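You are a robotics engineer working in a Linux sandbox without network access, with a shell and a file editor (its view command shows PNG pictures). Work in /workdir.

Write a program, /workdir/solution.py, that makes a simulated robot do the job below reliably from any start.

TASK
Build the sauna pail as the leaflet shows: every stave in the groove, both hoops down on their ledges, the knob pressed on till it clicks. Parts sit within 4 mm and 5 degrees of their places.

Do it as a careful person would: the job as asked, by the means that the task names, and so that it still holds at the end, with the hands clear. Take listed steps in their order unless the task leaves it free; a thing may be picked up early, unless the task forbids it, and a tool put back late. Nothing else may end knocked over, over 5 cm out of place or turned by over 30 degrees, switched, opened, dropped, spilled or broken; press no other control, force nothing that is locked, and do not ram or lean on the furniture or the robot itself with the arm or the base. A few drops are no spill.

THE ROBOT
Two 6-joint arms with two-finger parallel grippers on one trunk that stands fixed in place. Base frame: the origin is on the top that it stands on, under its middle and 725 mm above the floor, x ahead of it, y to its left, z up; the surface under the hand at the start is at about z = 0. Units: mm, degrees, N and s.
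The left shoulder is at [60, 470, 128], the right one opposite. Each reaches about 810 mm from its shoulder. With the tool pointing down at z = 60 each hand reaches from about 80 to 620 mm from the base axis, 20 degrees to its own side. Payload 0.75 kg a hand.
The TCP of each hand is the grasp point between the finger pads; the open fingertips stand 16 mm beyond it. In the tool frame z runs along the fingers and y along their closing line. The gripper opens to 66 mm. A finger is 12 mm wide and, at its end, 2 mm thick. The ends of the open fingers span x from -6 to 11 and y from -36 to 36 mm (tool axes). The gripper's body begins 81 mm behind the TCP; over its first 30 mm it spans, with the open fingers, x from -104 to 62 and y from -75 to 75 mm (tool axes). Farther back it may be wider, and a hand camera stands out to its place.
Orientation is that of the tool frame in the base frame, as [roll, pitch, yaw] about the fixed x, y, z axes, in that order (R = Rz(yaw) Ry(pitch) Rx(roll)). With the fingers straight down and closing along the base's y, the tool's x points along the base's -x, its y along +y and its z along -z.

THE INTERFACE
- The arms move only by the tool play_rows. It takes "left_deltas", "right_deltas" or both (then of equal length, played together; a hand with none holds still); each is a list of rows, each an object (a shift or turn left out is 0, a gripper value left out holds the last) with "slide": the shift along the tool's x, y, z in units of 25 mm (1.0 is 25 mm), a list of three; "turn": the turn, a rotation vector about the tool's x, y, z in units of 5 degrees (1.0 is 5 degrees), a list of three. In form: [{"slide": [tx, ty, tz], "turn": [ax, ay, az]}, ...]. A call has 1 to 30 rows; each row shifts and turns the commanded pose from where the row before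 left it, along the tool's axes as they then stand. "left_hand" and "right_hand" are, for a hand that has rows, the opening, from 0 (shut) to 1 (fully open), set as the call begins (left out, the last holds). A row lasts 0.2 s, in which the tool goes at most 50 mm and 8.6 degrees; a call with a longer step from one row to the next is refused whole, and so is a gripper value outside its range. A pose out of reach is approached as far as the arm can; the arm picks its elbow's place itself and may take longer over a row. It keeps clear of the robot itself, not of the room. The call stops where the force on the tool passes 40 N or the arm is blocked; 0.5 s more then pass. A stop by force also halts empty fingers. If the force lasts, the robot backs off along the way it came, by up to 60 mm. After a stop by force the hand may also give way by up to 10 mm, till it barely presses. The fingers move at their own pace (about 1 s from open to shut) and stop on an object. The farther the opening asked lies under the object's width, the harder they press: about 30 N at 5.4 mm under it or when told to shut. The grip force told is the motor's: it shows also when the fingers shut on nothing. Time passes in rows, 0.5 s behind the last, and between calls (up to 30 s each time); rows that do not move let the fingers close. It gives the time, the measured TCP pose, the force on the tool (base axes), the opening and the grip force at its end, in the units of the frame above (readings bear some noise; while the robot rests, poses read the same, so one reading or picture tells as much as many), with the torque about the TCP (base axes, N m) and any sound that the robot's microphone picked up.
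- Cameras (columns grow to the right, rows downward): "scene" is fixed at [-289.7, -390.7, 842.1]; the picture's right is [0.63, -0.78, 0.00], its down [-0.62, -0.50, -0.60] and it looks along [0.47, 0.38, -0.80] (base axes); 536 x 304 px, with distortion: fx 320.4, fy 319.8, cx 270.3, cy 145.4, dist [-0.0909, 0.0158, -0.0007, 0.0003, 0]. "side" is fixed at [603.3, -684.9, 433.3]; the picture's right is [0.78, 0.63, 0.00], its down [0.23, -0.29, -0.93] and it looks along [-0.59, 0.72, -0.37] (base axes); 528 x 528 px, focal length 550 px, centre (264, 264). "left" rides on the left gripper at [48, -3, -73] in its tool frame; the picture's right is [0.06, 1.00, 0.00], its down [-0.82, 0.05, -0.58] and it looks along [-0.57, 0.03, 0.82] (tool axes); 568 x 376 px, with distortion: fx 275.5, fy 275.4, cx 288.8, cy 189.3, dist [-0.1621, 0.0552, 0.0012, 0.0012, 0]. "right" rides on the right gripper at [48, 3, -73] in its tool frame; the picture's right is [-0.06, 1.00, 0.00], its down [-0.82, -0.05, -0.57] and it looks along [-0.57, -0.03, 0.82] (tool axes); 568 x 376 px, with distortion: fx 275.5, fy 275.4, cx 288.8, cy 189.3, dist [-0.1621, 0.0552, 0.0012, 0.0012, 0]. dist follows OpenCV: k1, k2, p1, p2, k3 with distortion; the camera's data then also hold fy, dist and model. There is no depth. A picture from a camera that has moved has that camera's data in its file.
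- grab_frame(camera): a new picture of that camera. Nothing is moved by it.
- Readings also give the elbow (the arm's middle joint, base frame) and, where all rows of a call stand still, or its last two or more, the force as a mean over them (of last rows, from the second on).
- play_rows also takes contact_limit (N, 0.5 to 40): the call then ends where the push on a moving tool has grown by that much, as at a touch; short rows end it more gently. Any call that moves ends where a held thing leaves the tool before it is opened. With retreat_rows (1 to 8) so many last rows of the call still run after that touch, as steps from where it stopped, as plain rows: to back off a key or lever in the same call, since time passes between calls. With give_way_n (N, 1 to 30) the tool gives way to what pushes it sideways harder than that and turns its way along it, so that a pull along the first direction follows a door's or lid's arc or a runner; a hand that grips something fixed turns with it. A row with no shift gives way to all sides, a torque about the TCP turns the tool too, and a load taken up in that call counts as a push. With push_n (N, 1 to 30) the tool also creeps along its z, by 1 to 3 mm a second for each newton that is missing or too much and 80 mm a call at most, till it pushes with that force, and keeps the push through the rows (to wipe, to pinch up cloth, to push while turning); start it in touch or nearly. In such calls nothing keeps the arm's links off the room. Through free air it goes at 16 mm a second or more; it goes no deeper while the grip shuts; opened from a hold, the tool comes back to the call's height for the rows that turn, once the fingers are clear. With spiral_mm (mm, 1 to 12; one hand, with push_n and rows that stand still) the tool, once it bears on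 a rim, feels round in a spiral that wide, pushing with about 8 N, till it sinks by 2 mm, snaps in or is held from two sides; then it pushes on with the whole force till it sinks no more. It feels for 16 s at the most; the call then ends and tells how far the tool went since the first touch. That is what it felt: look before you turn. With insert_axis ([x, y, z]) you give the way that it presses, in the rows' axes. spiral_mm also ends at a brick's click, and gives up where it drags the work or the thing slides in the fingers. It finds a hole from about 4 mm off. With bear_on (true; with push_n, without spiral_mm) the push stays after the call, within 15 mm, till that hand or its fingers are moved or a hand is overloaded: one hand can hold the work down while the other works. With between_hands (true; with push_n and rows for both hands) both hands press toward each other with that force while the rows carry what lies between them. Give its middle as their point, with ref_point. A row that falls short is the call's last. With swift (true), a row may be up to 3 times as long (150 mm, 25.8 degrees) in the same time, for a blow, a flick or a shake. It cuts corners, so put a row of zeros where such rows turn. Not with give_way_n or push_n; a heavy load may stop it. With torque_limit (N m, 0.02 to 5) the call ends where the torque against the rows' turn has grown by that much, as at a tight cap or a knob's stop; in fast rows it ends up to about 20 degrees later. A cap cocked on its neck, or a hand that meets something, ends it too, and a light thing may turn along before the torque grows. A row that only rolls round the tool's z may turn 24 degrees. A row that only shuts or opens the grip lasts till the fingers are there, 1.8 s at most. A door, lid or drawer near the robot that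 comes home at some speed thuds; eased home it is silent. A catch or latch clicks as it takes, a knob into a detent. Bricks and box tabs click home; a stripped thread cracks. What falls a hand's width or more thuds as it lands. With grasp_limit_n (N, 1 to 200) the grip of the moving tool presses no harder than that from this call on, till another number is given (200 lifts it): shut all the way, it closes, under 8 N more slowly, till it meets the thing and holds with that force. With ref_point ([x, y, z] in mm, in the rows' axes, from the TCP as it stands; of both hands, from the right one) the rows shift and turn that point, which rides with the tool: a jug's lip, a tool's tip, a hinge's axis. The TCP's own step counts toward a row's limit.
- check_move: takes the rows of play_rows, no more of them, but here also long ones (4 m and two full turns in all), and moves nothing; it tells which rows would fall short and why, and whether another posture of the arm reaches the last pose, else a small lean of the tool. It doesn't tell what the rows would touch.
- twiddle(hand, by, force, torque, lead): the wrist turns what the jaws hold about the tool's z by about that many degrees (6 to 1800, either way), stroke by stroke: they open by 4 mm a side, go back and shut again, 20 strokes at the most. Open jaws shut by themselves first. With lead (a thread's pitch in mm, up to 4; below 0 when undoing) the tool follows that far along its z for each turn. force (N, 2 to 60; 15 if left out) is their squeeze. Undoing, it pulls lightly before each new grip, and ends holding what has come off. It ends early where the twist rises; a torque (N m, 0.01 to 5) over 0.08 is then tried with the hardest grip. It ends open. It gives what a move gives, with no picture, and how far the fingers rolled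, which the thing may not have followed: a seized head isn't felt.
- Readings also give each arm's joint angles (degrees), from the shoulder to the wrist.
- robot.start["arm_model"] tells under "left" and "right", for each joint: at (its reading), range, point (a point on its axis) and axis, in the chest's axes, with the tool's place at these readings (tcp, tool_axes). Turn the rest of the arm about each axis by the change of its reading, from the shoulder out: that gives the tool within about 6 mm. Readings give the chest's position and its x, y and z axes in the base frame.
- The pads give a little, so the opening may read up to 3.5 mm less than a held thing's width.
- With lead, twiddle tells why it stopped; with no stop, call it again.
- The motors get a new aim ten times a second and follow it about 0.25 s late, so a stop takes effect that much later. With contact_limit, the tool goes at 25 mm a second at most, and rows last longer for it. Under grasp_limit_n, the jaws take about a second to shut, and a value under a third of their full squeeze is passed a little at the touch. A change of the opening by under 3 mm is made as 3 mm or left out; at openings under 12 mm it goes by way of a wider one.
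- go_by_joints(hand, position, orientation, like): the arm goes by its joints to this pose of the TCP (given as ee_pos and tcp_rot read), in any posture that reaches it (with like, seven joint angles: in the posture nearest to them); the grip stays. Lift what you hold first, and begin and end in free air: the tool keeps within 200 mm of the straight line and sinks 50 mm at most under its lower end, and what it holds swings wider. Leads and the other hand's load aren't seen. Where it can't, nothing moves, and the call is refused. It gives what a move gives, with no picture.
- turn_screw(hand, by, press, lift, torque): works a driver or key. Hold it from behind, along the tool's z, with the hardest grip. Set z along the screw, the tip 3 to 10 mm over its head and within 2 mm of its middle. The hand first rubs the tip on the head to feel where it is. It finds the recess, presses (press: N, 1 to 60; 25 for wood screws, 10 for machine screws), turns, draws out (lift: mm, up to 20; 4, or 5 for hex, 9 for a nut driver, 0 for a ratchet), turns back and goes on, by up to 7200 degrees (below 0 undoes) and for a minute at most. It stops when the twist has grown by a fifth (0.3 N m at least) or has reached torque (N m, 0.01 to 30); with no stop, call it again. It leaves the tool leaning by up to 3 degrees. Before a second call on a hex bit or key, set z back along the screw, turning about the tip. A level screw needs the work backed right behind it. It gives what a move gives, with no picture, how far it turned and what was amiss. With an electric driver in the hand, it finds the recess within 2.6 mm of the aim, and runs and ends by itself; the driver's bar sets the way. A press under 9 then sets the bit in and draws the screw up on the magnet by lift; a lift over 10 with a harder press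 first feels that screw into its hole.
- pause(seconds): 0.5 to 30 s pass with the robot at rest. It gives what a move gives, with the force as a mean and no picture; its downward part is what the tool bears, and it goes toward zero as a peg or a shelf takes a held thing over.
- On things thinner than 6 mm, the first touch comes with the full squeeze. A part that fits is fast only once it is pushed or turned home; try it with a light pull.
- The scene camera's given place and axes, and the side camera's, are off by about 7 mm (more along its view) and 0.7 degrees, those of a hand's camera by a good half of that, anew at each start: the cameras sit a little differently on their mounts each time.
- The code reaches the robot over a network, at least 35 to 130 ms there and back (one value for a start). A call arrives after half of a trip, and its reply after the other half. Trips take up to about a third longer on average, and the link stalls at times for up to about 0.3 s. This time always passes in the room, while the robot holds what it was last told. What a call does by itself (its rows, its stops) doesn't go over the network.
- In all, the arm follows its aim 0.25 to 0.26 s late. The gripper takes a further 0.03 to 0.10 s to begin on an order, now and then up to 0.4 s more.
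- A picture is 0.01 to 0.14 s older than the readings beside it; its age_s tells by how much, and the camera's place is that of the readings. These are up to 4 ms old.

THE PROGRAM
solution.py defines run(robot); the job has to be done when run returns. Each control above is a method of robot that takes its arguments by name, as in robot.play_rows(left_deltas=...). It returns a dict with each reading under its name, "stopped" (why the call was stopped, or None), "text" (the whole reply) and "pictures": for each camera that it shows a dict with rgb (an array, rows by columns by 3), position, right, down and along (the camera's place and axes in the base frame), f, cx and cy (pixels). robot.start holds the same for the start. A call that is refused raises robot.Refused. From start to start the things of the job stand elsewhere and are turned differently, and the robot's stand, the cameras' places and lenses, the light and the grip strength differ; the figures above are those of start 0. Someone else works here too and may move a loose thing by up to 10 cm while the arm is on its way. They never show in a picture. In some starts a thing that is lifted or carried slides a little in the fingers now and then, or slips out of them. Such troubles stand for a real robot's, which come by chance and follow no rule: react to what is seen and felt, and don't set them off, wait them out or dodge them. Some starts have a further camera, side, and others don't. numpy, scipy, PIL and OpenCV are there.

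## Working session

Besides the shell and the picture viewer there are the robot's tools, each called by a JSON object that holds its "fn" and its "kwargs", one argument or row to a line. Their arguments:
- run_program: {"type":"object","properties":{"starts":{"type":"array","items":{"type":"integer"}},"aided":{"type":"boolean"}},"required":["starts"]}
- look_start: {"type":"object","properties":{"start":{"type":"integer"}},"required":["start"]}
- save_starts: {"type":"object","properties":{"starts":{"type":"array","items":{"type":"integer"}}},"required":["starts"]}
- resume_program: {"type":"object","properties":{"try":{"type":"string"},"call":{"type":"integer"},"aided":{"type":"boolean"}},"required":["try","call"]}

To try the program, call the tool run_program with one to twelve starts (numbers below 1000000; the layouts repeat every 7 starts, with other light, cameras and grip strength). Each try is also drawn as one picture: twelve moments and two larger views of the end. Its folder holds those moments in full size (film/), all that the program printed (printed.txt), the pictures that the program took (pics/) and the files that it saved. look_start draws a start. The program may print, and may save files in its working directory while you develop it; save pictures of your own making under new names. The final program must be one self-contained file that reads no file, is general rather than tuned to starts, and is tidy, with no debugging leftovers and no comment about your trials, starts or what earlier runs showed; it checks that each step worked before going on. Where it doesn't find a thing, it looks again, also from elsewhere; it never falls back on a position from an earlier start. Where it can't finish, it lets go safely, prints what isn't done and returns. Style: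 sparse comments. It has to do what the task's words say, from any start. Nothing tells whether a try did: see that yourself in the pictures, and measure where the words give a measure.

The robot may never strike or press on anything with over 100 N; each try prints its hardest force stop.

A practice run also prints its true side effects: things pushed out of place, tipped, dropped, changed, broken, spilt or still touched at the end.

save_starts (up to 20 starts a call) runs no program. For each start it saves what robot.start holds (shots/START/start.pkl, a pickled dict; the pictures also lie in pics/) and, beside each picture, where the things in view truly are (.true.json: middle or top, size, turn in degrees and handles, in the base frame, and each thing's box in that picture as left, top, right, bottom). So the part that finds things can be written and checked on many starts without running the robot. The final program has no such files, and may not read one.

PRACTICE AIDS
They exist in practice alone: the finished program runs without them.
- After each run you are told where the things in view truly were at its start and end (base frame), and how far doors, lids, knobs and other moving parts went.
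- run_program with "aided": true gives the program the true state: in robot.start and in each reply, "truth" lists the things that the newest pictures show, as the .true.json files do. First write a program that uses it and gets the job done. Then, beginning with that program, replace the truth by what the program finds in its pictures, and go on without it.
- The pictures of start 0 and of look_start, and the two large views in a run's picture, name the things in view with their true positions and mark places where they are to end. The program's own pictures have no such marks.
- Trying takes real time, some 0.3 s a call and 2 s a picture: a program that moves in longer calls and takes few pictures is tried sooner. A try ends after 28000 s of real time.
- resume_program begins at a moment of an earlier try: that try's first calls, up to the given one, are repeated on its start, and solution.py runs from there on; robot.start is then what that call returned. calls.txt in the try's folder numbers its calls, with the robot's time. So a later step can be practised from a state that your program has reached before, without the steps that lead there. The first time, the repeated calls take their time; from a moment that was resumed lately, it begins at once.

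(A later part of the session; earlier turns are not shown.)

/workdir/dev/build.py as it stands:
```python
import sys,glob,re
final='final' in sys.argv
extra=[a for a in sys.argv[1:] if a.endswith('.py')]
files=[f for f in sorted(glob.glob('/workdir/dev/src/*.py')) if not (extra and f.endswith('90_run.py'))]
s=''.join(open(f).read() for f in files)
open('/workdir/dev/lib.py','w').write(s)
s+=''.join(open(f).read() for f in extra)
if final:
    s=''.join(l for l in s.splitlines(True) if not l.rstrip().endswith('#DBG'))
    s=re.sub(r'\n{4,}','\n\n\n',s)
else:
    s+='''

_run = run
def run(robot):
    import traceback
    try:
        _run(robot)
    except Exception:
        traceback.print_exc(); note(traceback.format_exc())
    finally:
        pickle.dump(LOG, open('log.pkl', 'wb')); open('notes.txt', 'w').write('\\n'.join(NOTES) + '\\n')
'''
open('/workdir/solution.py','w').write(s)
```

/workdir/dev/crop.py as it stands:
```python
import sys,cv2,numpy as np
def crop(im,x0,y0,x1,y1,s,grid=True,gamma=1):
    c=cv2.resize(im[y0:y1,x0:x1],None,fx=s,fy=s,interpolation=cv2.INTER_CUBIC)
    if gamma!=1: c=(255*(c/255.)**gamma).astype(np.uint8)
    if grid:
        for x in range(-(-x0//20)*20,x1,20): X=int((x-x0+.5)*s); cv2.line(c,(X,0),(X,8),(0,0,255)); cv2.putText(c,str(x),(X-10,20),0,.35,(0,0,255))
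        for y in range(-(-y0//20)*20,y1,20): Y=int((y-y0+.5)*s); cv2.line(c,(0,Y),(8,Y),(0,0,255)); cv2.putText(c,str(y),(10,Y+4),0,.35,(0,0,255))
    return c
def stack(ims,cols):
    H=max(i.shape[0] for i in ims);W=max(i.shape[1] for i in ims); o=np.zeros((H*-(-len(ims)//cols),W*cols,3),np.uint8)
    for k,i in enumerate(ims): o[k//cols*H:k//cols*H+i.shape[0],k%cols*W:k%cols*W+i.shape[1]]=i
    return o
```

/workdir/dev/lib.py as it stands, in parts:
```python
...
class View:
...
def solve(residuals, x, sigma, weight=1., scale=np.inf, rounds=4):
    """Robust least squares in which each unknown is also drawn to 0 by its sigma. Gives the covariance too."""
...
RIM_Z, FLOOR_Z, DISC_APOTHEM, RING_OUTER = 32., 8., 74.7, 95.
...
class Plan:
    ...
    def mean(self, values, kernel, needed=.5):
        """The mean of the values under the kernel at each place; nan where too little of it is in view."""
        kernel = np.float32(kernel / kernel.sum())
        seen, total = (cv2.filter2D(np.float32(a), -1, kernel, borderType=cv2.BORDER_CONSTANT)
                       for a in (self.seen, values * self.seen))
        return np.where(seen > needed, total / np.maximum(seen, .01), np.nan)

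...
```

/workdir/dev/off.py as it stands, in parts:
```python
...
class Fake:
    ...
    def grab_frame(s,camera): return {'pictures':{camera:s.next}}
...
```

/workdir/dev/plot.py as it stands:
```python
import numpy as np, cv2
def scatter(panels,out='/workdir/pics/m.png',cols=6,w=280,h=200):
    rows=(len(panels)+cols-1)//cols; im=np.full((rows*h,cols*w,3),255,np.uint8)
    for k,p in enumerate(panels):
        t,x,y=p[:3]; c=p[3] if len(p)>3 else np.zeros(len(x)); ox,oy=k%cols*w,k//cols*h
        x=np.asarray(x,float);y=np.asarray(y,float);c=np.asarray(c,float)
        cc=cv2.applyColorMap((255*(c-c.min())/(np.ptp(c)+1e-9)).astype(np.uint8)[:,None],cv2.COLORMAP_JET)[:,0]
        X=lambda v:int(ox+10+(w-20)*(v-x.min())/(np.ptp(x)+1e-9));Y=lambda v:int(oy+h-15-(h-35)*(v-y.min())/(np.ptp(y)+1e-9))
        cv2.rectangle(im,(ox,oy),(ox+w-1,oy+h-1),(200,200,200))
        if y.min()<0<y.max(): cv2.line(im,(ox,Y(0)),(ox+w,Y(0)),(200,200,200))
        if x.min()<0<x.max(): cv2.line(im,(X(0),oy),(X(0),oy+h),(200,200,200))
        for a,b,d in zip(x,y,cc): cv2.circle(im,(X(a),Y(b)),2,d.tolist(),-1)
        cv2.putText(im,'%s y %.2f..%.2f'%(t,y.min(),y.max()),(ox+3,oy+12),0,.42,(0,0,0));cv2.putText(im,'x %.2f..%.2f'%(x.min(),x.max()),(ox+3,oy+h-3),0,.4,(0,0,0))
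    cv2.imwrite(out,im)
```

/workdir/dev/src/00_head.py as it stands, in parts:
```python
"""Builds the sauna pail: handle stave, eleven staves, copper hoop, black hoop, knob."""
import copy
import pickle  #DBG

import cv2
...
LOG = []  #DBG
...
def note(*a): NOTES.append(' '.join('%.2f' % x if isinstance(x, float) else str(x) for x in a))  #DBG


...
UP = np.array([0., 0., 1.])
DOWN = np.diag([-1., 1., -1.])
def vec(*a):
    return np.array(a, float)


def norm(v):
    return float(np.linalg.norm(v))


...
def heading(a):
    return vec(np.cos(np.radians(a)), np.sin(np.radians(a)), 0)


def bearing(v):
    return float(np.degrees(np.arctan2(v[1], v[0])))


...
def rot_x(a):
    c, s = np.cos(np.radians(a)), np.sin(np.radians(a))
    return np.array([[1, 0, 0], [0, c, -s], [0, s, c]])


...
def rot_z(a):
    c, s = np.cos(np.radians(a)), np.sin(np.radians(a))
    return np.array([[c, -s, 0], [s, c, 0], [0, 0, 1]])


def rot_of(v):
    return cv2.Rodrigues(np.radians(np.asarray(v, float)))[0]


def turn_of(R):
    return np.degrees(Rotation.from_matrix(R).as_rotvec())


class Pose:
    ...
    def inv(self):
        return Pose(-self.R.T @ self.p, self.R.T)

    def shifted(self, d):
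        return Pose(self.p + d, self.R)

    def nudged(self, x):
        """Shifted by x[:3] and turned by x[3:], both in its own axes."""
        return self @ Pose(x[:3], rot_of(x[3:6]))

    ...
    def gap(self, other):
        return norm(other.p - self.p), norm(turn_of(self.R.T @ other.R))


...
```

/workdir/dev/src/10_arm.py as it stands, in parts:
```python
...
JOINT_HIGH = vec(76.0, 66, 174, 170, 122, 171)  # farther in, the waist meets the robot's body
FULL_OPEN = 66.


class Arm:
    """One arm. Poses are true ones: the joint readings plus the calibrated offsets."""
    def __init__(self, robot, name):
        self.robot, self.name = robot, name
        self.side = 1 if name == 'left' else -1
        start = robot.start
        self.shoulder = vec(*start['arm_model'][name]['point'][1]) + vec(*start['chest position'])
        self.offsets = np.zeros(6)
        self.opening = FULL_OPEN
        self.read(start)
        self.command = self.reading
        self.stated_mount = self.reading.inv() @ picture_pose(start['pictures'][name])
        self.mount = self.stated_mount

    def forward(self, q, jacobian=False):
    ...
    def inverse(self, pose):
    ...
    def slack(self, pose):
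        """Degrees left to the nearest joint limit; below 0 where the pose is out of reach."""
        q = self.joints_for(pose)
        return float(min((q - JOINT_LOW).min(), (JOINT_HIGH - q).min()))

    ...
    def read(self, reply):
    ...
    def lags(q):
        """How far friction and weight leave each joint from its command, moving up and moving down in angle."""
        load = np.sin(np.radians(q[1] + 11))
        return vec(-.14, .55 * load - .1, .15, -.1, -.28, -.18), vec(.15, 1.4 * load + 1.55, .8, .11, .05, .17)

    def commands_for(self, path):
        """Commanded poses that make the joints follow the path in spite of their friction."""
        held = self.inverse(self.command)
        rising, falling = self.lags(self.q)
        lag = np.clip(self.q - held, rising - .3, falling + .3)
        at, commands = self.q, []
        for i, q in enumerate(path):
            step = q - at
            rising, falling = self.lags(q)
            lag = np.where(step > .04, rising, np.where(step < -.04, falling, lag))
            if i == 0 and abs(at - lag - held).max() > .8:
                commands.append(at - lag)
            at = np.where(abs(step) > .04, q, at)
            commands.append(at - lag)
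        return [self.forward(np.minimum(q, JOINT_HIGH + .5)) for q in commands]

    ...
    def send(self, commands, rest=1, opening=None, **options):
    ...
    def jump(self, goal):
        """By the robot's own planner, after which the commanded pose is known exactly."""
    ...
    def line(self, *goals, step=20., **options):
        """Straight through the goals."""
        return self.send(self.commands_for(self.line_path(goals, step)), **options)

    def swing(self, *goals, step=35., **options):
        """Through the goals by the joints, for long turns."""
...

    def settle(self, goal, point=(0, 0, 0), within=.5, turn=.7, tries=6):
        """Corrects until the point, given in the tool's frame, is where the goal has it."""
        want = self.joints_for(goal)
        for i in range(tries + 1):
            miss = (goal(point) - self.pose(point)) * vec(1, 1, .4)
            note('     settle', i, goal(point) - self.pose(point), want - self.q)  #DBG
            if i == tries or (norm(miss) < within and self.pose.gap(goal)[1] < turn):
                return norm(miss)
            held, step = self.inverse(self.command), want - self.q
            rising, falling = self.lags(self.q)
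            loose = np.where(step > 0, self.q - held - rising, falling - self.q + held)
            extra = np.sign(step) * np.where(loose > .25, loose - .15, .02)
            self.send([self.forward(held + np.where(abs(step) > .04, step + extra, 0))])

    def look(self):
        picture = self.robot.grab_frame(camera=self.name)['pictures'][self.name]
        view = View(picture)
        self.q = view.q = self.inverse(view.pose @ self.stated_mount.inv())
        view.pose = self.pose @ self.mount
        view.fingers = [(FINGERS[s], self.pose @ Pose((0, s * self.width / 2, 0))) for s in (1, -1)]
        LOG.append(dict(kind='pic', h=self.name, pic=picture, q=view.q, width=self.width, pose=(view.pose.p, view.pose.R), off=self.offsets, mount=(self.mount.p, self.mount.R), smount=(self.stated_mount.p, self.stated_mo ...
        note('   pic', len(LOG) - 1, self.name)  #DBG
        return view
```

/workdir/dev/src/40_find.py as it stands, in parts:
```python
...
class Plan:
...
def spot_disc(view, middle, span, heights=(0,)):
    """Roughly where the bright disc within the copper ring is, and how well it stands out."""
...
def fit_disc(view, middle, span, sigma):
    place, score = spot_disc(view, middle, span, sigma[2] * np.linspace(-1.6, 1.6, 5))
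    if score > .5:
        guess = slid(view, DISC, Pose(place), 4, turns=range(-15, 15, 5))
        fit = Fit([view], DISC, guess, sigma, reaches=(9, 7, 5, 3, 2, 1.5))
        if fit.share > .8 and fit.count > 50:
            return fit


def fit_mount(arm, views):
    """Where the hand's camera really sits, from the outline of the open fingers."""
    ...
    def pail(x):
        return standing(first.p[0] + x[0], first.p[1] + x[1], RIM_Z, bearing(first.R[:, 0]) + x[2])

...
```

```bash
cd /workdir; grep -n "settle\|small\|target" runs/008_start0/notes.txt | sed -n 1,45p; tail -5 runs/008_start0/printed.txt; tail -3 runs/008_start0/calls.txt | cut -c1-200
```

```text
1:target [237.33 -45.72 131.64]
2:     settle 0 [-3.45 -2.45 -9.22] [-0.05  0.7   0.7   0.49 -0.37 -0.33]
3:     settle 1 [-0.25  0.12  0.26] [-0.05 -0.12  0.14  0.12 -0.13 -0.33]
4:small
5:     settle 0 [1.   1.77 0.26] [-0.11  0.28 -0.48  0.12  0.1  -0.39]
6:     settle 1 [ 1.48 -1.89 -1.82] [-0.01 -0.06  0.45 -0.38 -0.28  0.41]
7:     settle 2 [-1.17 -1.09 -2.89] [-0.02  0.07  0.45  0.16 -0.28  0.12]
8:     settle 3 [-1.22  0.11 -0.18] [ 0.    0.08 -0.09  0.22  0.15 -0.14]
9:     settle 4 [ 0.07 -0.25 -1.21] [-0.01  0.1   0.08 -0.01 -0.09 -0.18]
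10:     settle 5 [-0.11 -0.56 -1.34] [-0.01  0.08  0.13 -0.01 -0.08 -0.12]
11:     settle 6 [-0.24 -1.07 -1.25] [-0.01  0.08  0.12 -0.03  0.03 -0.17]
12:small
13:     settle 0 [ 0.67 -0.89 -1.25] [-0.1   0.18 -0.04 -0.03  0.09 -0.27]
14:     settle 1 [ 0.51 -0.86 -1.24] [-0.11  0.18 -0.04  0.01  0.09  0.23]
15:     settle 2 [-0.66 -0.01 -1.34] [ 0.08  0.17 -0.01 -0.01  0.    0.22]
16:     settle 3 [-0.6  -0.01 -1.03] [ 0.09  0.09  0.06 -0.03 -0.06 -0.12]
17:     settle 4 [ 1.02 -0.79 -0.84] [-0.2   0.03  0.12  0.08 -0.09 -0.32]
18:     settle 5 [ 0.99 -0.86 -0.6 ] [-0.21  0.01  0.1   0.09 -0.04 -0.18]
19:     settle 6 [ 0.92 -0.34  0.68] [ 0.   -0.12  0.06 -0.19 -0.03  0.14]
20:target [253.43 -69.75 164.3 ]
21:     settle 0 [-2.02 -1.88 -7.98] [-0.21  0.76  0.39  0.49 -0.12 -0.3 ]
22:     settle 1 [-1.09  0.09  0.21] [ 0.03 -0.17  0.21  0.15 -0.11 -0.1 ]
23:     settle 2 [-0.21 -0.75 -1.81] [ 0.09  0.17  0.1  -0.16 -0.    0.51]
24:     settle 3 [-1.66  0.67 -0.85] [ 0.09  0.22 -0.17  0.2   0.15  0.03]
25:     settle 4 [-1.1  -0.92 -3.79] [-0.07  0.22  0.39  0.21 -0.24 -0.18]
26:     settle 5 [-0.75 -1.45 -3.81] [-0.07  0.2   0.43  0.11 -0.21  0.12]
27:     settle 6 [ 0.8  -3.25 -1.7 ] [-0.1   0.1   0.17 -0.25  0.27  0.11]
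28:small
29:     settle 0 [ 1.72 -4.54 -1.7 ] [-0.28 -0.05  0.4  -0.25  0.19 -0.07]
30:     settle 1 [ 0.54  0.23 -1.25] [-0.11  0.37 -0.32  0.09  0.18 -0.06]
31:     settle 2 [-0.43  1.25 -1.52] [-0.06  0.36 -0.25  0.26  0.02  0.01]
32:     settle 3 [-1.71 -1.17 -5.37] [-0.02  0.3   0.58  0.21 -0.37 -0.19]
33:     settle 4 [-0.67 -1.58 -3.97] [ 0.06  0.16  0.52 -0.11 -0.29 -0.09]
34:     settle 5 [-2.49 -0.79 -0.44] [-0.03  0.02  0.05  0.39  0.27  0.02]
35:     settle 6 [-0.94  0.71  0.64] [-0.05 -0.08 -0.    0.29 -0.02  0.31]
36:small
37:     settle 0 [-0.78 -0.09  0.64] [-0.12 -0.21  0.19  0.29 -0.08  0.25]
38:     settle 1 [ 1.81 -0.29 -1.99] [-0.13  0.17  0.13 -0.15 -0.28 -0.23]
39:     settle 2 [ 0.33  0.44 -2.32] [-0.07  0.36 -0.08  0.09 -0.09 -0.21]
40:     settle 3 [-1.52 -0.85 -3.98] [-0.01  0.37  0.22  0.2  -0.06  0.27]
41:     settle 4 [-1.82 -1.73 -2.08] [0.03 0.1  0.25 0.11 0.13 0.19]
42:     settle 5 [-1.3  -1.23 -1.25] [ 0.01  0.05  0.17  0.1   0.11 -0.12]
43:     settle 6 [-0.05  0.36  0.47] [ 0.02 -0.14  0.11  0.   -0.15 -0.12]
44:target [182.55 -58.81 156.82]
45:     settle 0 [-1.36 -1.84 -8.66] [-0.25  0.72  0.63  0.49 -0.5  -0.17]
331 348.4 s grab_frame
332 351.8 s play_rows
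333 351.9 s grab_frame
```

View /workdir/pics/m.png

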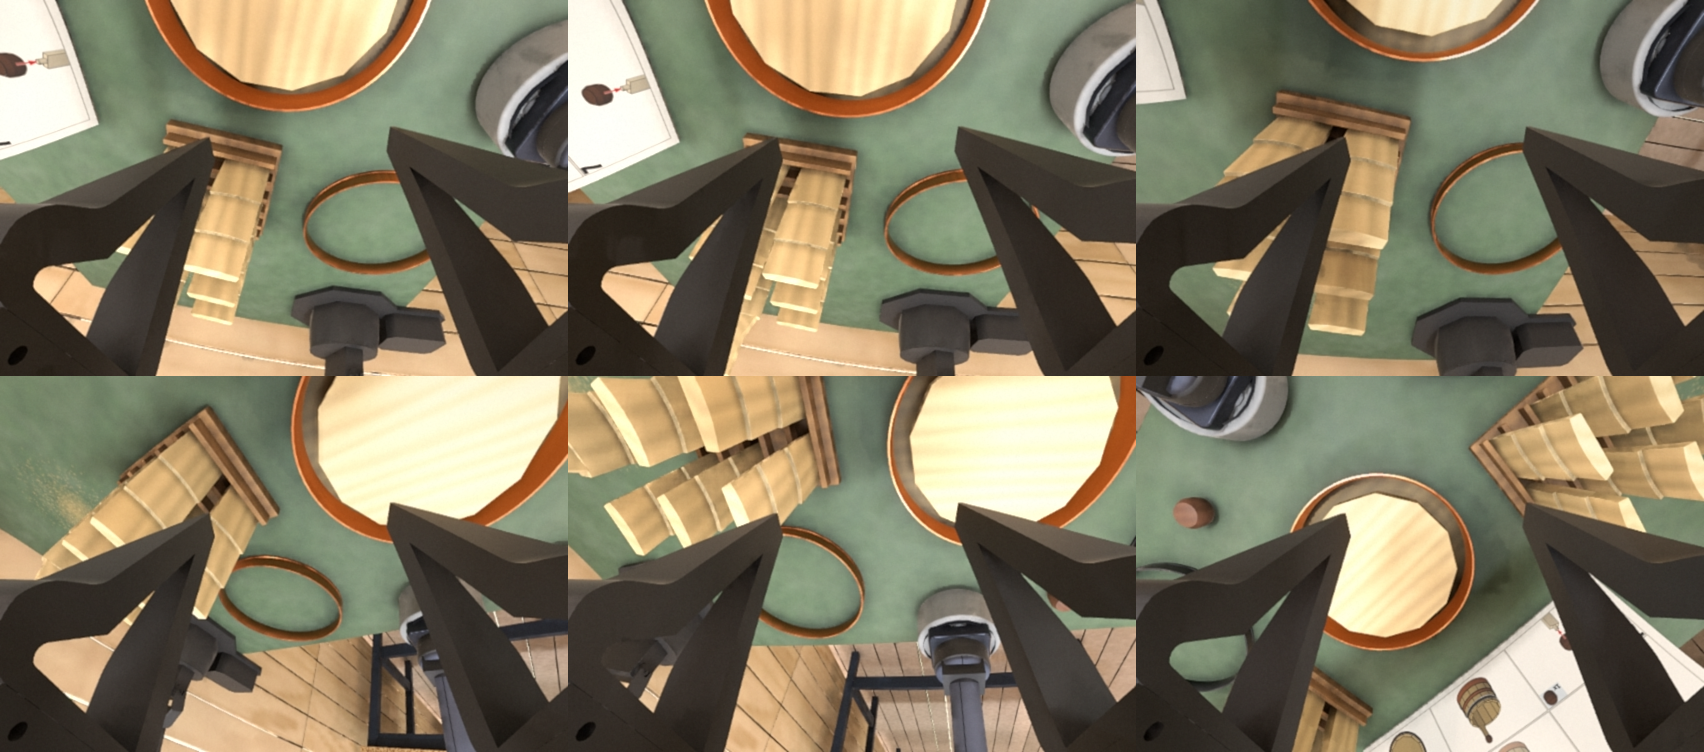

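```bash
cd /workdir; python3 - <<'E'
s=open('dev/src/10_arm.py').read()
a=s.index('    def settle('); b=s.index('    def look(')
s=s[:a]+'''    def inch(self, goal, point=(0, 0, 0)):
        """One small step that brings a point of the tool to where the goal has it, sparing joints a reversal."""
        pose, J = self.forward(self.q + self.offsets, True)
        J[:3] += np.radians(np.cross(J[3:].T, pose(point) - pose.p)).T
        weight = vec(1, 1, .3, .35, .35, .6)
        J, miss = J * weight[:, None], weight * np.r_[goal(point) - pose(point), turn_of(goal.R @ pose.R.T)]
        options = []
        for moving in itertools.product((0, 1), repeat=6):
            step = np.linalg.solve((J * moving).T @ (J * moving) + 1e-3 * np.eye(6), (J * moving).T @ miss)
            scatter = np.where(step * self.way < 0, REVERSAL_SCATTER, .015) * moving
            options.append((norm(J @ step - miss) ** 2 + norm(J * scatter) ** 2, step * moving))
        step = min(options, key=lambda option: option[0])[1]
        held = self.inverse(self.command)
        rising, falling = self.lags(self.q)
        play = np.where(step * self.way < 0, self.q - held - np.where(step > 0, rising, falling), 0)
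        q0, way0 = self.q, self.way  #DBG
        self.way = np.where(step, np.sign(step), self.way)
        self.send([self.forward(held + step + play)], rest=2)
        LOG.append(dict(kind='inch', h=self.name, q0=q0, q1=self.q, held0=held, held1=self.inverse(self.command), step=step, way=way0, miss=goal(point) - self.pose(point)))  #DBG
        note('     inch', goal(point) - pose(point), '->', goal(point) - self.pose(point), turn_of(goal.R @ self.pose.R.T))  #DBG
        return goal(point) - self.pose(point)

'''+s[b:]
s=s.replace("FULL_OPEN = 66.\n","REVERSAL_SCATTER = vec(.05, .2, .08, .07, .07, .07)\nFULL_OPEN = 66.\n")
s=s.replace("        self.opening = FULL_OPEN\n","        self.way = np.ones(6)\n        self.opening = FULL_OPEN\n")
s=s.replace("""            at = np.where(abs(step) > .04, q, at)
""","""            at = np.where(abs(step) > .04, q, at)
            self.way = np.where(abs(step) > .04, np.sign(step), self.way)
""")
open('dev/src/10_arm.py','w').write(s)
s=open('dev/src/00_head.py').read().replace("import copy\n","import copy\nimport itertools\n"); open('dev/src/00_head.py','w').write(s)
s=open('dev/src/40_find.py').read().replace("fit.count > 50","fit.count > 40"); open('dev/src/40_find.py','w').write(s)
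E
cat > dev/src/50_cell.py <<'E'


# ---------------------------------------------------------------- the job

def leaning(towards, tilt, yaw):
    """The tool's axes: turned by yaw from straight down, then with the wrist tipped toward a bearing."""
    return rot_of(tilt * heading(towards + 90)) @ rot_z(yaw) @ DOWN


class Job:
    def __init__(self, robot):
        self.robot = robot
        self.left, self.right = self.arms = Arm(robot, 'left'), Arm(robot, 'right')
        self.pail = None

    def scene(self):
        picture = self.robot.grab_frame(camera='scene')['pictures']['scene']
        LOG.append(dict(kind='scene', pic=picture)); note('   scene', len(LOG) - 1)  #DBG
        return View(picture)

    def park(self, arm):
        arm.swing(Pose((250, 400 * arm.side, 320), DOWN))

    def vantage(self, arm, target, axes, distance, above=12.):
        """The tool's pose from which its camera sees the target, so many degrees above the picture's middle."""
        camera = axes @ arm.mount.R
        return Pose(target - distance * camera @ rot_x(above)[:, 2], camera) @ arm.mount.inv()

    def calibrate(self):
        for arm in self.arms:
            arm.jump(arm.pose.shifted(40 * UP))
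            self.park(arm)
        middle, score = spot_disc(self.scene(), vec(190, 0, RIM_Z), 220)
        note('scene disc', middle, score)  #DBG
        sightings = []
        for arm in self.arms:
            views, own = [], []
            for towards, tilt, yaw in ((20, 22, 0), (90, 30, 45), (60, 25, 100), (0, 18, 55), (-35, 22, 10),
                                       (10, 30, -45), (70, 35, -95), (110, 35, -25)):
                goal = self.vantage(arm, middle, leaning(towards * arm.side, tilt, yaw * arm.side), 265)
                note('  view', goal.p, arm.slack(goal))  #DBG
                if arm.slack(goal) > 0:
                    arm.swing(goal, rest=2)
                    views.append(arm.look())
            arm.mount = fit_mount(arm, views) or arm.mount
            self.park(arm)
            for view in views:
                view.pose = arm.forward(view.q) @ arm.mount
                fit = fit_disc(view, middle, 110, (30, 30, 20, 6, 6, 15))
                note('  disc', (fit.share, fit.count) if fit else None)  #DBG
                if fit:
                    own.append((arm, view.q, view.pose.inv() @ fit.pose))
            arm.offsets = calibrate(own)[1][arm][:6]
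            sightings += own
        self.pail, corrections, _ = calibrate(sightings)
        for arm in self.arms:
            arm.offsets, arm.mount = corrections[arm][:6], arm.mount.nudged(corrections[arm][6:])
E
cat > dev/x0.py <<'E'

def things(robot,name):
    t=robot.start['truth']; t=t['things'] if isinstance(t,dict) else t
    return [x for x in t if x['name']==name]
E
cat > dev/x3.py <<'E'

def run(robot):
    J=Job(robot); J.calibrate(); L,R=J.arms
    off=J.pail.p-vec(*things(robot,'pail bottom')[0]['centre']); off[2]=0; note('off',off)
    at=lambda n,z: vec(*things(robot,n)[0]['centre'][:2],z)+off
    def see(arm,t,axes,d,tag,above=20):
        g=J.vantage(arm,t,axes,d,above); note(tag,g.p,arm.slack(g))
        if arm.slack(g)>0:
            arm.swing(Pose((*g.p[:2],max(g.p[2],260)),g.R)) if arm.pose.gap(g)[0]>110 else None
            arm.swing(g,rest=2); arm.look()
    h=at('handle stave',190); yaw=things(robot,'handle stave')[0]['yaw']
    see(L,h-vec(0,50,50),leaning(0,20,0),260,'rack',12)
    see(L,h,leaning(0,0,0),140,'top')
    for a in (0,90,180,270):
        g=Pose(h+vec(0,0,75)+45*heading(yaw+a),rot_z(yaw+a+180)@DOWN); note('h',a,L.slack(g))
        if L.slack(g)>0: L.swing(g,rest=2); L.look()
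    L.swing(Pose((230,100,290),DOWN))
    g=Pose(h+vec(0,0,40)+75*heading(yaw),rot_z(yaw+180)@DOWN); L.swing(g.shifted(60*UP),g,rest=2); L.look(); L.line(g.shifted(60*UP))
    c=at('copper hoop',10)
    L.swing(Pose((200,250,290),DOWN)); see(L,c,leaning(0,25,0),280,'cop',12)
    see(L,c,leaning(20,25,150),280,'cop',12)
    J.park(L)
    b=at('black hoop',10); k=at('grip knob',14)
    see(R,at('stave',140)*[1,0,1]+vec(0,-290,0),leaning(0,20,0),260,'rack',12)
    see(R,b,leaning(0,25,0),280,'black',12)
    see(R,k,leaning(-30,35,0),260,'knob',12); see(R,k,leaning(-40,50,-20),150,'knob',8);see(R,k,leaning(-40,55,-20),120,'knob',3)
    R.line(R.pose.shifted(200*UP)); R.swing(Pose((230,-100,260),DOWN))
    rng=np.random.default_rng(1); pt=(0,0,120)
    for i in range(12):
        g=Pose((rng.uniform(190,290),rng.uniform(-120,0),156),leaning(-60,rng.uniform(0,15),rng.uniform(-60,60)))
        R.swing(g.shifted(vec(0,0,45))); R.line(g.shifted(14*UP),step=10,rest=2); note('target',g.p)
        g=g.shifted(rng.uniform(-1,1,3)*[1,1,0])
        for z in (10,7,4,2,0,-3): R.inch(g.shifted(z*UP),pt)
E
cat > dev/b.sh <<'E'
#!/bin/sh
cd /workdir; python3 dev/build.py dev/x0.py "$@"
E
chmod +x dev/b.sh; dev/b.sh dev/x3.py
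```

```text
(no output)
```

{"fn": "run_program", "kwargs": {
  "starts": [1],
  "aided": true
}}

```text
start 1: the program ran to its end; ended at 261 s after 164 calls; force stops 0; side effects: none; picture: runs/013_start1/film.png
truly, at the start (base frame, mm): pail bottom middle [207.0, -26.0, 16.0], turned -95.0 degrees; handle stave middle [319.0, 233.0, 111.0], turned -106.0 degrees; stave middle [306.0, 185.0, 76.0], turned -106.0 degrees; stave middle [292.0, 137.0, 76.0], turned -106.0 degrees; stave middle [261.0, 249.0, 76.0], turned -106.0 degrees; stave middle [248.0, 201.0, 76.0], turned -106.0 degrees; stave middle [234.0, 153.0, 76.0], turned -106.0 degrees; stave middle [323.0, -232.0, 76.0], turned -93.0 degrees; stave middle [321.0, -282.0, 76.0], turned -93.0 degrees; stave middle [319.0, -332.0, 76.0], turned -93.0 degrees; stave middle [263.0, -229.0, 76.0], turned -93.0 degrees; stave middle [261.0, -279.0, 76.0], turned -93.0 degrees; stave middle [259.0, -329.0, 76.0], turned -93.0 degrees; copper hoop middle [73.0, 193.0, 9.0], turned -90.0 degrees; black hoop middle [71.0, -279.0, 9.0], turned -100.0 degrees; grip knob middle [67.0, -137.0, 14.0], turned -73.0 degrees
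truly, at the end (base frame, mm): pail bottom middle [207.0, -26.0, 16.0], turned -95.0 degrees; handle stave middle [319.0, 233.0, 111.0], turned -106.0 degrees; stave middle [306.0, 185.0, 76.0], turned -106.0 degrees; stave middle [292.0, 137.0, 76.0], turned -106.0 degrees; stave middle [261.0, 249.0, 76.0], turned -106.0 degrees; stave middle [248.0, 201.0, 76.0], turned -106.0 degrees; stave middle [234.0, 153.0, 76.0], turned -106.0 degrees; stave middle [323.0, -232.0, 76.0], turned -93.0 degrees; stave middle [321.0, -282.0, 76.0], turned -93.0 degrees; stave middle [319.0, -332.0, 76.0], turned -93.0 degrees; stave middle [263.0, -229.0, 76.0], turned -93.0 degrees; stave middle [261.0, -279.0, 76.0], turned -93.0 degrees; stave middle [259.0, -329.0, 76.0], turned -93.0 degrees; copper hoop middle [73.0, 193.0, 9.0], turned -90.0 degrees; black hoop middle [71.0, -279.0, 9.0], turned -100.0 degrees; grip knob middle [67.0, -137.0, 14.0], turned -73.0 degrees
```

```bash
cd /workdir; grep -v "inch\|pic\|target" runs/013_start1/notes.txt; grep "inch\|target" runs/013_start1/notes.txt | head -42
```

```text
   scene 4
scene disc [205.  -27.5  32. ] 1.359297
  view [212.83  -8.13 211.37] 12.26
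  view [168.02  21.39 201.86] 3.23
  view [256.82 -16.14 204.61] 12.83
  view [230.41 -75.86 204.12] -14.77
  view [205.13 -79.58 204.91] -14.77
  view [251.57  25.2  198.32] 15.33
  view [236.31 112.3  141.94] 26.77
  view [120.97  78.86 151.31] -9.59
mount left 0.97 87 [ 0.84 -1.39 -2.88] [0.04 0.13 0.31]
  disc (1.0, 96)
  disc (1.0, 80)
  disc (1.0, 83)
  disc (1.0, 77)
  disc None
calib 4 [0.22 0.13 0.06 0.17 0.12 0.04] [194.56 -31.71  32.  ] -5.53
   left [-0.09 -0.11 -0.28  3.83  0.95  1.67  0.19 -0.24  0.25 -0.02  0.01 -0.01] +- [1.97 0.24 0.33 0.16 0.27 0.53]
  view [212.22 -47.66 211.41] 15.30
  view [167.03 -76.47 201.72] 6.04
  view [256.18 -38.17 204.95] 18.18
  view [229.43  20.91 204.35] -7.14
  view [204.42  23.93 205.21] -14.77
  view [251.62 -81.18 198.1 ] 20.15
  view [ 237.09 -167.65  141.42] 34.03
  view [ 120.83 -134.63  150.68] -8.55
mount right 0.98 88 [-3.64  0.87  4.54] [-0.29  0.32 -0.11]
  disc (1.0, 96)
  disc (1.0, 79)
  disc (1.0, 93)
  disc (1.0, 80)
  disc (1.0, 85)
calib 5 [0.37 0.28 0.08 0.23 0.14 0.03] [214.6  -33.08  32.  ] -5.57
   right [ 0.07  0.28  0.04 -4.04  0.45 -5.6   0.01  0.16  0.14 -0.15 -0.01 -0.01] +- [1.97 0.2  0.23 0.09 0.16 0.43]
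calib 9 [0.31 0.23 0.08 0.2  0.14 0.03] [204.27 -29.41  32.  ] -4.28
   left [-1.18 -0.1  -0.29  3.84  0.89  1.81  0.15 -0.29  0.26 -0.03 -0.01 -0.02] +- [0.21 0.24 0.33 0.15 0.23 0.43]
   right [ 1.43  0.28  0.04 -4.04  0.44 -5.54  0.05  0.13  0.18 -0.15  0.   -0.01] +- [0.21 0.2  0.23 0.09 0.15 0.4 ]
off [-2.73 -3.41  0.  ]
rack [322.22 173.85 318.77] -5.67
top [326.41 228.26 256.23] 27.46
h 0 25.07
h 90 13.35
h 180 26.58
h 270 26.91
cop [ 92.4  183.31 207.56] 7.01
cop [199.15 189.08 161.48] 3.32
rack [ 308.79 -285.15  310.18] 1.27
black [  89.14 -276.99  199.04] 17.92
knob [  99.2  -186.34  174.27] 18.90
knob [  85.68 -163.88   64.3 ] 21.97
knob [  71.81 -150.61   39.29] 20.08
target [241.18  -5.94 156.  ]
     inch [ 0.02 -0.38 -3.95] -> [0.36 0.43 1.62] [-0.04 -0.13 -0.11]
     inch [ 0.36  0.43 -1.38] -> [ 0.26  0.06 -1.51] [-0.12 -0.08 -0.12]
     inch [ 0.26  0.06 -4.51] -> [-1.72 -0.7  -2.26] [-0.24  0.34  0.39]
     inch [-1.72 -0.7  -4.26] -> [-0.62  0.77  1.33] [ 0.02  0.25 -0.01]
     inch [-0.62  0.77 -0.67] -> [ 0.06  0.41 -0.53] [-0.02  0.26 -0.05]
     inch [ 0.06  0.41 -3.53] -> [ 0.25 -0.39  0.51] [-0.19  0.33 -0.  ]
target [230.92 -54.05 156.  ]
     inch [-0.81 -0.65 -5.26] -> [0.75 0.31 0.12] [ 0.02 -0.25 -0.16]
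     inch [ 0.75  0.31 -2.88] -> [ 0.38 -0.58  0.04] [-0.17 -0.18  0.08]
     inch [ 0.38 -0.58 -2.96] -> [-0.03  0.47  0.83] [-0.09 -0.18 -0.06]
     inch [-0.03  0.47 -1.17] -> [-0.51 -0.11 -0.25] [-0.2  -0.13 -0.  ]
     inch [-0.51 -0.11 -2.25] -> [-0.19  0.59  0.72] [ 0.17 -0.28 -0.01]
     inch [-0.19  0.59 -2.28] -> [-0.11 -0.05 -1.28] [ 0.12 -0.3  -0.02]
target [220.32 -65.58 156.  ]
     inch [ 0.06 -1.2  -4.76] -> [-0.45 -0.03  0.65] [ 0.14 -0.08  0.15]
     inch [-0.45 -0.03 -2.35] -> [-0.09  0.51  0.37] [ 0.19 -0.1   0.13]
     inch [-0.09  0.51 -2.63] -> [ 0.37 -0.39 -0.11] [-0.09 -0.28 -0.45]
     inch [ 0.37 -0.39 -2.11] -> [ 0.48 -0.17  0.16] [-0.08 -0.28 -0.26]
     inch [ 0.48 -0.17 -1.84] -> [ 0.11 -0.99 -1.08] [-0.18 -0.24  0.24]
     inch [ 0.11 -0.99 -4.08] -> [-0.14  0.85 -0.87] [ 0.12 -0.4   0.2 ]
target [218.04 -61.78 156.  ]
     inch [ 0.01 -0.47 -4.84] -> [-0.1   0.04 -0.12] [ 0.22 -0.02  0.08]
     inch [-0.1   0.04 -3.12] -> [0.19 0.59 0.15] [ 0.29 -0.02  0.16]
     inch [ 0.19  0.59 -2.85] -> [-0.61 -0.02  2.23] [ 0.02  0.24 -0.03]
     inch [-0.61 -0.02  0.23] -> [ 0.33 -0.12  0.4 ] [-0.06 -0.01 -0.07]
     inch [ 0.33 -0.12 -1.6 ] -> [ 0.06  0.05 -1.21] [-0.05 -0.01 -0.05]
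     inch [ 0.06  0.05 -4.21] -> [ 0.28  0.29 -0.84] [ 0.25 -0.15 -0.1 ]
target [206.07  -3.61 156.  ]
     inch [ 0.25  0.89 -5.01] -> [-0.41 -0.12 -0.71] [-0.03  0.23  0.09]
     inch [-0.41 -0.12 -3.71] -> [ 0.04 -0.03  0.29] [0.05 0.18 0.13]
     inch [ 0.04 -0.03 -2.71] -> [0.14 0.19 2.83] [ 0.51  0.04 -0.16]
     inch [0.14 0.19 0.83] -> [0.08 0.26 0.97] [ 0.55  0.07 -0.12]
     inch [ 0.08  0.26 -1.03] -> [ 0.08  0.29 -0.85] [ 0.57  0.07 -0.12]
     inch [ 0.08  0.29 -3.85] -> [ 0.54 -0.99 -0.9 ] [ 0.3  -0.05  0.11]
target [ 281.73 -115.25  156.  ]
     inch [-1.41  0.28 -5.24] -> [ 0.58 -0.72 -0.29] [ 0.02 -0.32 -0.25]
     inch [ 0.58 -0.72 -3.29] -> [-0.12 -0.12  1.75] [-0.03 -0.23 -0.21]
     inch [-0.12 -0.12 -1.25] -> [ 0.    0.1  -0.84] [ 0.02 -0.31  0.09]
     inch [ 0.    0.1  -2.84] -> [0.02 0.39 0.09] [ 0.02 -0.25 -0.05]
     inch [ 0.02  0.39 -1.91] -> [-0.11  0.39 -0.38] [-0.02 -0.25  0.03]
     inch [-0.11  0.39 -3.38] -> [-0.77  0.18  0.03] [-0.12 -0.12  0.03]
```

```bash
cd /workdir; cat > dev/t3.py <<'E'
from off import *
L=pickle.load(open('runs/013_start1/log.pkl','rb'))
I=[e for e in L if e['kind']=='inch']
np.set_printoptions(precision=3)
for e in I[:18]: print('step',e['step'],'dheld',e['held1']-e['held0'],'dq',e['q1']-e['q0'])
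S=np.array([e['step'] for e in I]); H=np.array([e['held1']-e['held0'] for e in I]); D=np.array([e['q1']-e['q0'] for e in I]); W=np.array([e['way'] for e in I])
for j in range(6):
    c=S[:,j]*W[:,j]>0; r=S[:,j]*W[:,j]<0; z=S[:,j]==0
    print(j,'cont',c.sum(),((D-S)[c,j]*np.sign(S[c,j])).mean().round(3),(D-S)[c,j].std().round(3),'rev',r.sum(),((D-S)[r,j]*np.sign(S[r,j])).mean().round(3),((D-S)[r,j]*np.sign(S[r,j])).std().round(3),'zero',z.sum(),D[z,j].std().round(3))
M=np.array([e['miss'] for e in I]); print(M.std(0),np.percentile(abs(M),[50,90,99],axis=0))
E
python3 dev/t3.py 2>&1 | grep -v Warn
```

```text
  print(j,'cont',c.sum(),((D-S)[c,j]*np.sign(S[c,j])).mean().round(3),(D-S)[c,j].std().round(3),'rev',r.sum(),((D-S)[r,j]*np.sign(S[r,j])).mean().round(3),((D-S)[r,j]*np.sign(S[r,j])).std().round(3),'zero',z.sum(),D[z,j].std().round(3))
  ret = ret.dtype.type(ret / rcount)
  ret = _var(a, axis=axis, dtype=dtype, out=out, ddof=ddof,
  arrmean = um.true_divide(arrmean, div, out=arrmean,
  ret = ret.dtype.type(ret / rcount)
step [ 0.    -0.354  1.341 -0.03  -1.167  0.286] dheld [-0.002 -0.355  1.343 -0.03  -1.162  0.291] dq [-0.    -0.51   1.909  0.003 -1.607  0.167]
step [ 0.     0.     0.264 -0.031 -0.361  0.096] dheld [ 0.003  0.016  0.241 -0.033 -0.351  0.099] dq [ 0.014 -0.037  0.038 -0.015 -0.098  0.002]
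step [ 0.     0.     0.86  -0.038 -0.889  0.089] dheld [ 0.    -0.004  0.871 -0.041 -0.9    0.088] dq [ 0.05  -0.022  0.462 -0.356 -0.72   0.543]
step [ 0.153  0.     0.807  0.    -0.587 -0.251] dheld [ 0.155  0.008  0.79   0.    -0.578 -0.354] dq [ 0.058 -0.023  1.099 -0.006 -0.798 -0.361]
step [ 0.099  0.     0.129  0.    -0.221  0.104] dheld [ 0.094  0.003  0.133  0.004 -0.234  0.33 ] dq [ 0.084 -0.03   0.076  0.006 -0.086  0.04 ]
step [ 0.     0.     0.676  0.    -0.768  0.033] dheld [ 0.     0.006  0.663  0.003 -0.761  0.035] dq [ 0.057 -0.05   0.862 -0.002 -1.     0.079]
step [ 0.     0.     1.005  0.09  -0.917  0.   ] dheld [-0.007  0.003  0.999  0.09  -0.909 -0.004] dq [-0.118  0.13   0.836  0.36  -0.67  -0.25 ]
step [-0.073  0.     0.553  0.    -0.705  0.078] dheld [-0.076 -0.007  0.56  -0.    -0.701  0.141] dq [-0.006  0.028  0.52   0.009 -0.75   0.221]
step [-0.072  0.     0.568  0.    -0.553 -0.155] dheld [-0.078  0.002  0.566  0.    -0.554 -0.362] dq [-0.077 -0.003  0.733 -0.031 -0.661 -0.215]
step [ 0.     0.149  0.     0.037 -0.118  0.   ] dheld [-0.004  0.139  0.021  0.043 -0.129 -0.003] dq [-0.031  0.038  0.12   0.004 -0.275  0.025]
step [ 0.     0.285  0.     0.076 -0.026  0.   ] dheld [-0.001  0.285 -0.008  0.076 -0.018 -0.003] dq [ 0.008  0.362  0.025 -0.007  0.008 -0.   ]
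step [ 0.     0.     0.439  0.073 -0.577  0.   ] dheld [-0.003 -0.004  0.451  0.069 -0.584  0.001] dq [ 0.013  0.102  0.038  0.041 -0.174 -0.002]
step [-0.065  0.     0.912  0.    -0.809 -0.305] dheld [-0.259 -0.004  0.917 -0.004 -0.805 -0.497] dq [-0.116  0.019  1.011 -0.001 -0.964 -0.208]
step [ 0.     0.     0.455  0.075 -0.474 -0.175] dheld [-0.002 -0.002  0.45   0.071 -0.47  -0.178] dq [ 0.019  0.008  0.51  -0.001 -0.462 -0.016]
step [ 0.     0.     0.512  0.053 -0.654 -0.156] dheld [ 0.002 -0.01   0.522  0.055 -0.655 -0.159] dq [-0.109  0.013  0.481  0.295 -0.66  -0.748]
step [-0.063  0.     0.408  0.    -0.422  0.368] dheld [-0.067 -0.007  0.41   0.002 -0.415  0.383] dq [ 0.007  0.022  0.406 -0.004 -0.424  0.182]
step [-0.067  0.239  0.     0.    -0.072  0.186] dheld [-0.065  0.243 -0.     0.002 -0.075  0.191] dq [ 0.002  0.06   0.062 -0.007 -0.25   0.494]
step [-0.06   0.     0.787  0.    -0.742 -0.323] dheld [-0.056 -0.001  0.793  0.004 -0.743 -0.556] dq [-0.145  0.155  0.39   0.032 -0.2   -0.201]
0 cont 20 -0.018 0.052 rev 2 0.023 0.029 zero 50 0.036
1 cont 18 -0.014 0.165 rev 0 nan nan zero 54 0.063
2 cont 58 -0.031 0.22 rev 0 nan nan zero 14 0.147
3 cont 30 0.045 0.151 rev 3 -0.033 0.135 zero 39 0.065
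4 cont 68 -0.017 0.237 rev 0 nan nan zero 4 0.02
5 cont 21 0.108 0.221 rev 31 -0.003 0.116 zero 20 0.137
[0.558 0.483 1.024] [[0.277 0.372 0.617]
 [0.767 0.769 1.699]
 [1.735 1.04  2.747]]
```

```bash
cd /workdir; cat dev/x2.py; for r in 009 010 011 012; do echo == $r; wc -l runs/${r}_start0/calls.txt; head -c 900 runs/${r}_start0/notes.txt; done; python3 - <<'E'
import pickle
L=pickle.load(open('runs/013_start1/log.pkl','rb'))
print([e for e in L if e['kind']=='move'][-1]['rep']['text'])
E
```

```text
def run(robot):
    L,R=Arm(robot,'left'),Arm(robot,'right')
    for v in [0,.0004,.0007,.0013,.0017,.0023,.0033,.0056]:
        R.jump(Pose((250,-150,260),DOWN)); R.send([R.command.shifted(vec(0,0,-10))]); a=R.reading
        for k in range(8):
            R.read(robot.play_rows(right_deltas=[{'slide':[v,0,.02*(-1)**i],'turn':[0,0,v*2]} for i in range(30)]))
        d=a.inv()@R.reading
        print(v,'expect %.2f mm %.2f deg'%(v*240*25,v*2*240*5),d.p,turn_of(d.R))
== 009
191 runs/009_start0/calls.txt
target [237.33 -45.72 131.64]
     settle 0 [-0.67 -0.36 -1.75] [ 0.05  0.2   0.04  0.02  0.   -0.04]
     settle 1 [-0.74  0.32  1.63] [ 0.08 -0.19 -0.02  0.04  0.08 -0.02]
     settle 2 [-0.91  0.87  1.55] [ 0.07 -0.2   0.01  0.12 -0.02 -0.03]
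     settle 3 [-1.01  0.05  0.22] [ 0.05 -0.01 -0.02  0.1   0.09 -0.04]
     settle 4 [ 0.49 -0.31 -0.02] [-0.03  0.04 -0.06 -0.07  0.07 -0.02]
     settle 5 [ 1.12  1.08 -0.27] [-0.03  0.09 -0.09 -0.07 -0.19 -0.02]
     settle 6 [ 0.33  0.37 -0.45] [-0.02  0.12 -0.1   0.   -0.01 -0.02]
small
     settle 0 [ 0.64  0.78 -2.45] [-0.04  0.29  0.02  0.   -0.3  -0.04]
     settle 1 [ 0.33 -0.52 -1.76] [-0.07  0.15  0.11  0.01 -0.12 -0.05]
small
     settle 0 [ 0.56 -0.47 -3.76] [-0.09  0.25  0.34  0.01 -0.45 -0.07]
     settle 1 [-0.4  -1.85  0.64] [-0.06 -0.2   0.18  0.03  0.2  -0.06]
small
     settle 0 [-0.08 -2.34 -1.36] [-0.12 -0.18  0.55  0.03 -== 010
80 runs/010_start0/calls.txt
start 4.70 [-0.15  0.21 -0.29  0.1   0.43 -0.38] [220.29 -59.63  61.82]
still 5.40 [-0.14  0.22 -0.23  0.09  0.42 -0.37] [220.16 -59.89  61.5 ]
still 6.20 [-0.14  0.26 -0.2   0.09  0.43 -0.37] [220.04 -60.14  61.01]
still 7.00 [-0.12  0.27 -0.16  0.08  0.4  -0.37] [219.96 -60.2   60.69]
still 7.70 [-0.12  0.25 -0.1   0.08  0.37 -0.36] [219.85 -60.33  60.58]
still 8.50 [-0.12  0.26 -0.09  0.08  0.36 -0.36] [219.84 -60.36  60.39]
still 9.30 [-0.11  0.27 -0.06  0.08  0.36 -0.36] [219.73 -60.48  60.21]
still 10.10 [-0.09  0.27 -0.03  0.07  0.35 -0.35] [219.61 -60.63  59.98]
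still 10.80 [-0.08  0.29 -0.01  0.07  0.34 -0.35] [219.5  -60.65  59.8 ]
moved 12.00 [ 0.22  0.15 -0.05 -0.08  0.28 -0.23] [220.47 -60.18  51.1 ]
pause 13.20 [ 0.21  0.15  0.01 -0.08  0.23 -0.13] [220.44 -60.35  50.72]
pause 14.20 [ 0.2   0.18 -0.   -0.1   0.25 -0.14] [220.63 -60.46  50.59]
pause 15.30 [ 0.18  0.2   0.02 == 011
147 runs/011_start0/calls.txt

== 012
80 runs/012_start0/calls.txt

clock: 261.0
left_ee_pos: [252.9, 409.0, 324.4]
left_tcp_rot: [177.0, 2.9, 178.4]
left_force: [0.8, 1.1, 0.2]
left_mean force: [0.18, -0.3, 0.12]
left_ft_torque: [0.02, -0.02, -0.04]
left_width: 66.0
left_finger_force: 0.0
left_joint angles: [21.3, -27.6, 0.0, 97.7, -4.0, 108.2, 18.5]
left_elbow: [-20.1, 500.9, 421.9]
right_ee_pos: [283.1, -16.7, 157.4]
right_tcp_rot: [163.9, -5.7, -167.6]
right_force: [2.4, 3.0, 5.8]
right_mean force: [2.84, 3.86, 6.15]
right_ft_torque: [-0.27, 0.31, 0.07]
right_width: 66.0
right_finger_force: 0.0
right_joint angles: [57.9, 24.3, 0.0, 71.2, 15.6, 77.3, 43.7]
right_elbow: [154.9, -319.8, 377.1]
right joints allow a turn about the tool's z of: [130.0, -210.0]
chest position: [-0.1, 0.0, 128.0]
chest axes: [[1.0, 0.0, 0.0], [0.0, 1.0, 0.0], [0.0, 0.0, 1.0]]
```

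```bash
cd /workdir; cat > dev/x4.py <<'E'

def run(robot):
    L,R=Arm(robot,'left'),Arm(robot,'right')
    L.jump(Pose((250,400,320),DOWN))
    def test(name,rows,n=22,**kw):
        R.jump(Pose((250,-60,200),DOWN)); R.send([R.command.shifted(vec(0,0,-25))]); robot.pause(seconds=3); R.send([R.command.shifted(vec(0,0,-3))]); D=[]
        for k in range(n):
            a=R.reading; R.read(robot.play_rows(right_deltas=[{'slide':[0,0,v/25]} for v in rows],**kw))
            D.append(np.r_[R.reading((0,0,120))-a((0,0,120)),R.reading.p-a.p,turn_of(R.reading.R@a.R.T)])
        D=np.array(D); print(name,'mean',D.mean(0)[:3],'std',D.std(0),'ac',np.round([np.corrcoef(D[1:,j],D[:-1,j])[0,1] for j in (0,1,2,8)],2))
    test('3x1',[3,0,0]); test('.3x10',[.3]*10+[0,0]); test('.5',[.5,0,0]); test('lim',[3,0,0],contact_limit=30); test('3 norest',[3]); test('1x3',[1,1,1,0,0]); test('1',[1,0,0]);test('.1x28',[.1]*28+[0,0])
E
dev/b.sh dev/x4.py
```

```text
(no output)
```

{"fn": "run_program", "kwargs": {
  "starts": [1],
  "aided": true
}}

```text
start 1: the program ran to its end; ended at 416 s after 209 calls; force stops 0; side effects: none; picture: runs/014_start1/film.png
truly, at the start (base frame, mm): pail bottom middle [207.0, -26.0, 16.0], turned -95.0 degrees; handle stave middle [319.0, 233.0, 111.0], turned -106.0 degrees; stave middle [306.0, 185.0, 76.0], turned -106.0 degrees; stave middle [292.0, 137.0, 76.0], turned -106.0 degrees; stave middle [261.0, 249.0, 76.0], turned -106.0 degrees; stave middle [248.0, 201.0, 76.0], turned -106.0 degrees; stave middle [234.0, 153.0, 76.0], turned -106.0 degrees; stave middle [323.0, -232.0, 76.0], turned -93.0 degrees; stave middle [321.0, -282.0, 76.0], turned -93.0 degrees; stave middle [319.0, -332.0, 76.0], turned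 -93.0 degrees; stave middle [263.0, -229.0, 76.0], turned -93.0 degrees; stave middle [261.0, -279.0, 76.0], turned -93.0 degrees; stave middle [259.0, -329.0, 76.0], turned -93.0 degrees; copper hoop middle [73.0, 193.0, 9.0], turned -90.0 degrees; black hoop middle [71.0, -279.0, 9.0], turned -100.0 degrees; grip knob middle [67.0, -137.0, 14.0], turned -73.0 degrees
truly, at the end (base frame, mm): pail bottom middle [207.0, -26.0, 16.0], turned -95.0 degrees; handle stave middle [319.0, 233.0, 111.0], turned -106.0 degrees; stave middle [306.0, 185.0, 76.0], turned -106.0 degrees; stave middle [292.0, 137.0, 76.0], turned -106.0 degrees; stave middle [261.0, 249.0, 76.0], turned -106.0 degrees; stave middle [248.0, 201.0, 76.0], turned -106.0 degrees; stave middle [234.0, 153.0, 76.0], turned -106.0 degrees; stave middle [323.0, -232.0, 76.0], turned -93.0 degrees; stave middle [321.0, -282.0, 76.0], turned -93.0 degrees; stave middle [319.0, -332.0, 76.0], turned -93.0 degrees; stave middle [263.0, -229.0, 76.0], turned -93.0 degrees; stave middle [261.0, -279.0, 76.0], turned -93.0 degrees; stave middle [259.0, -329.0, 76.0], turned -93.0 degrees; copper hoop middle [73.0, 193.0, 9.0], turned -90.0 degrees; black hoop middle [71.0, -279.0, 9.0], turned -100.0 degrees; grip knob middle [67.0, -137.0, 14.0], turned -73.0 degrees
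3x1 mean [ 0.02  0.06 -3.  ] std [0.18 0.39 0.43 0.16 0.37 0.43 0.05 0.04 0.  ] ac [-0.39 -0.58 -0.66 -0.39]
.3x10 mean [ 0.04  0.13 -2.29] std [0.24 0.32 0.52 0.2  0.26 0.53 0.06 0.05 0.  ] ac [-0.48 -0.6  -0.22 -0.01]
.5 mean [ 0.01  0.05 -0.28] std [0.17 0.39 0.47 0.12 0.23 0.47 0.09 0.03 0.  ] ac [-0.13 -0.36 -0.14 -0.59]
lim mean [ 0.02  0.06 -2.55] std [0.3  0.47 0.71 0.3  0.35 0.72 0.07 0.04 0.  ] ac [-0.44 -0.52 -0.27 -0.26]
3 norest mean [ 0.06  0.16 -2.28] std [0.25 0.65 0.66 0.18 0.48 0.67 0.1  0.05 0.  ] ac [-0.59 -0.68 -0.45 -0.62]
1x3 mean [ 0.06  0.18 -2.25] std [0.2  0.55 0.72 0.15 0.36 0.72 0.1  0.05 0.  ] ac [-0.53 -0.4  -0.49 -0.12]
1 mean [-0.   -0.   -0.74] std [0.17 0.27 0.5  0.15 0.18 0.51 0.06 0.03 0.  ] ac [-0.59 -0.2  -0.44 -0.38]
.1x28 mean [-0.    0.03 -2.42] std [0.32 0.55 0.45 0.25 0.37 0.45 0.1  0.06 0.  ] ac [-0.31 -0.26 -0.31 -0.22]
```

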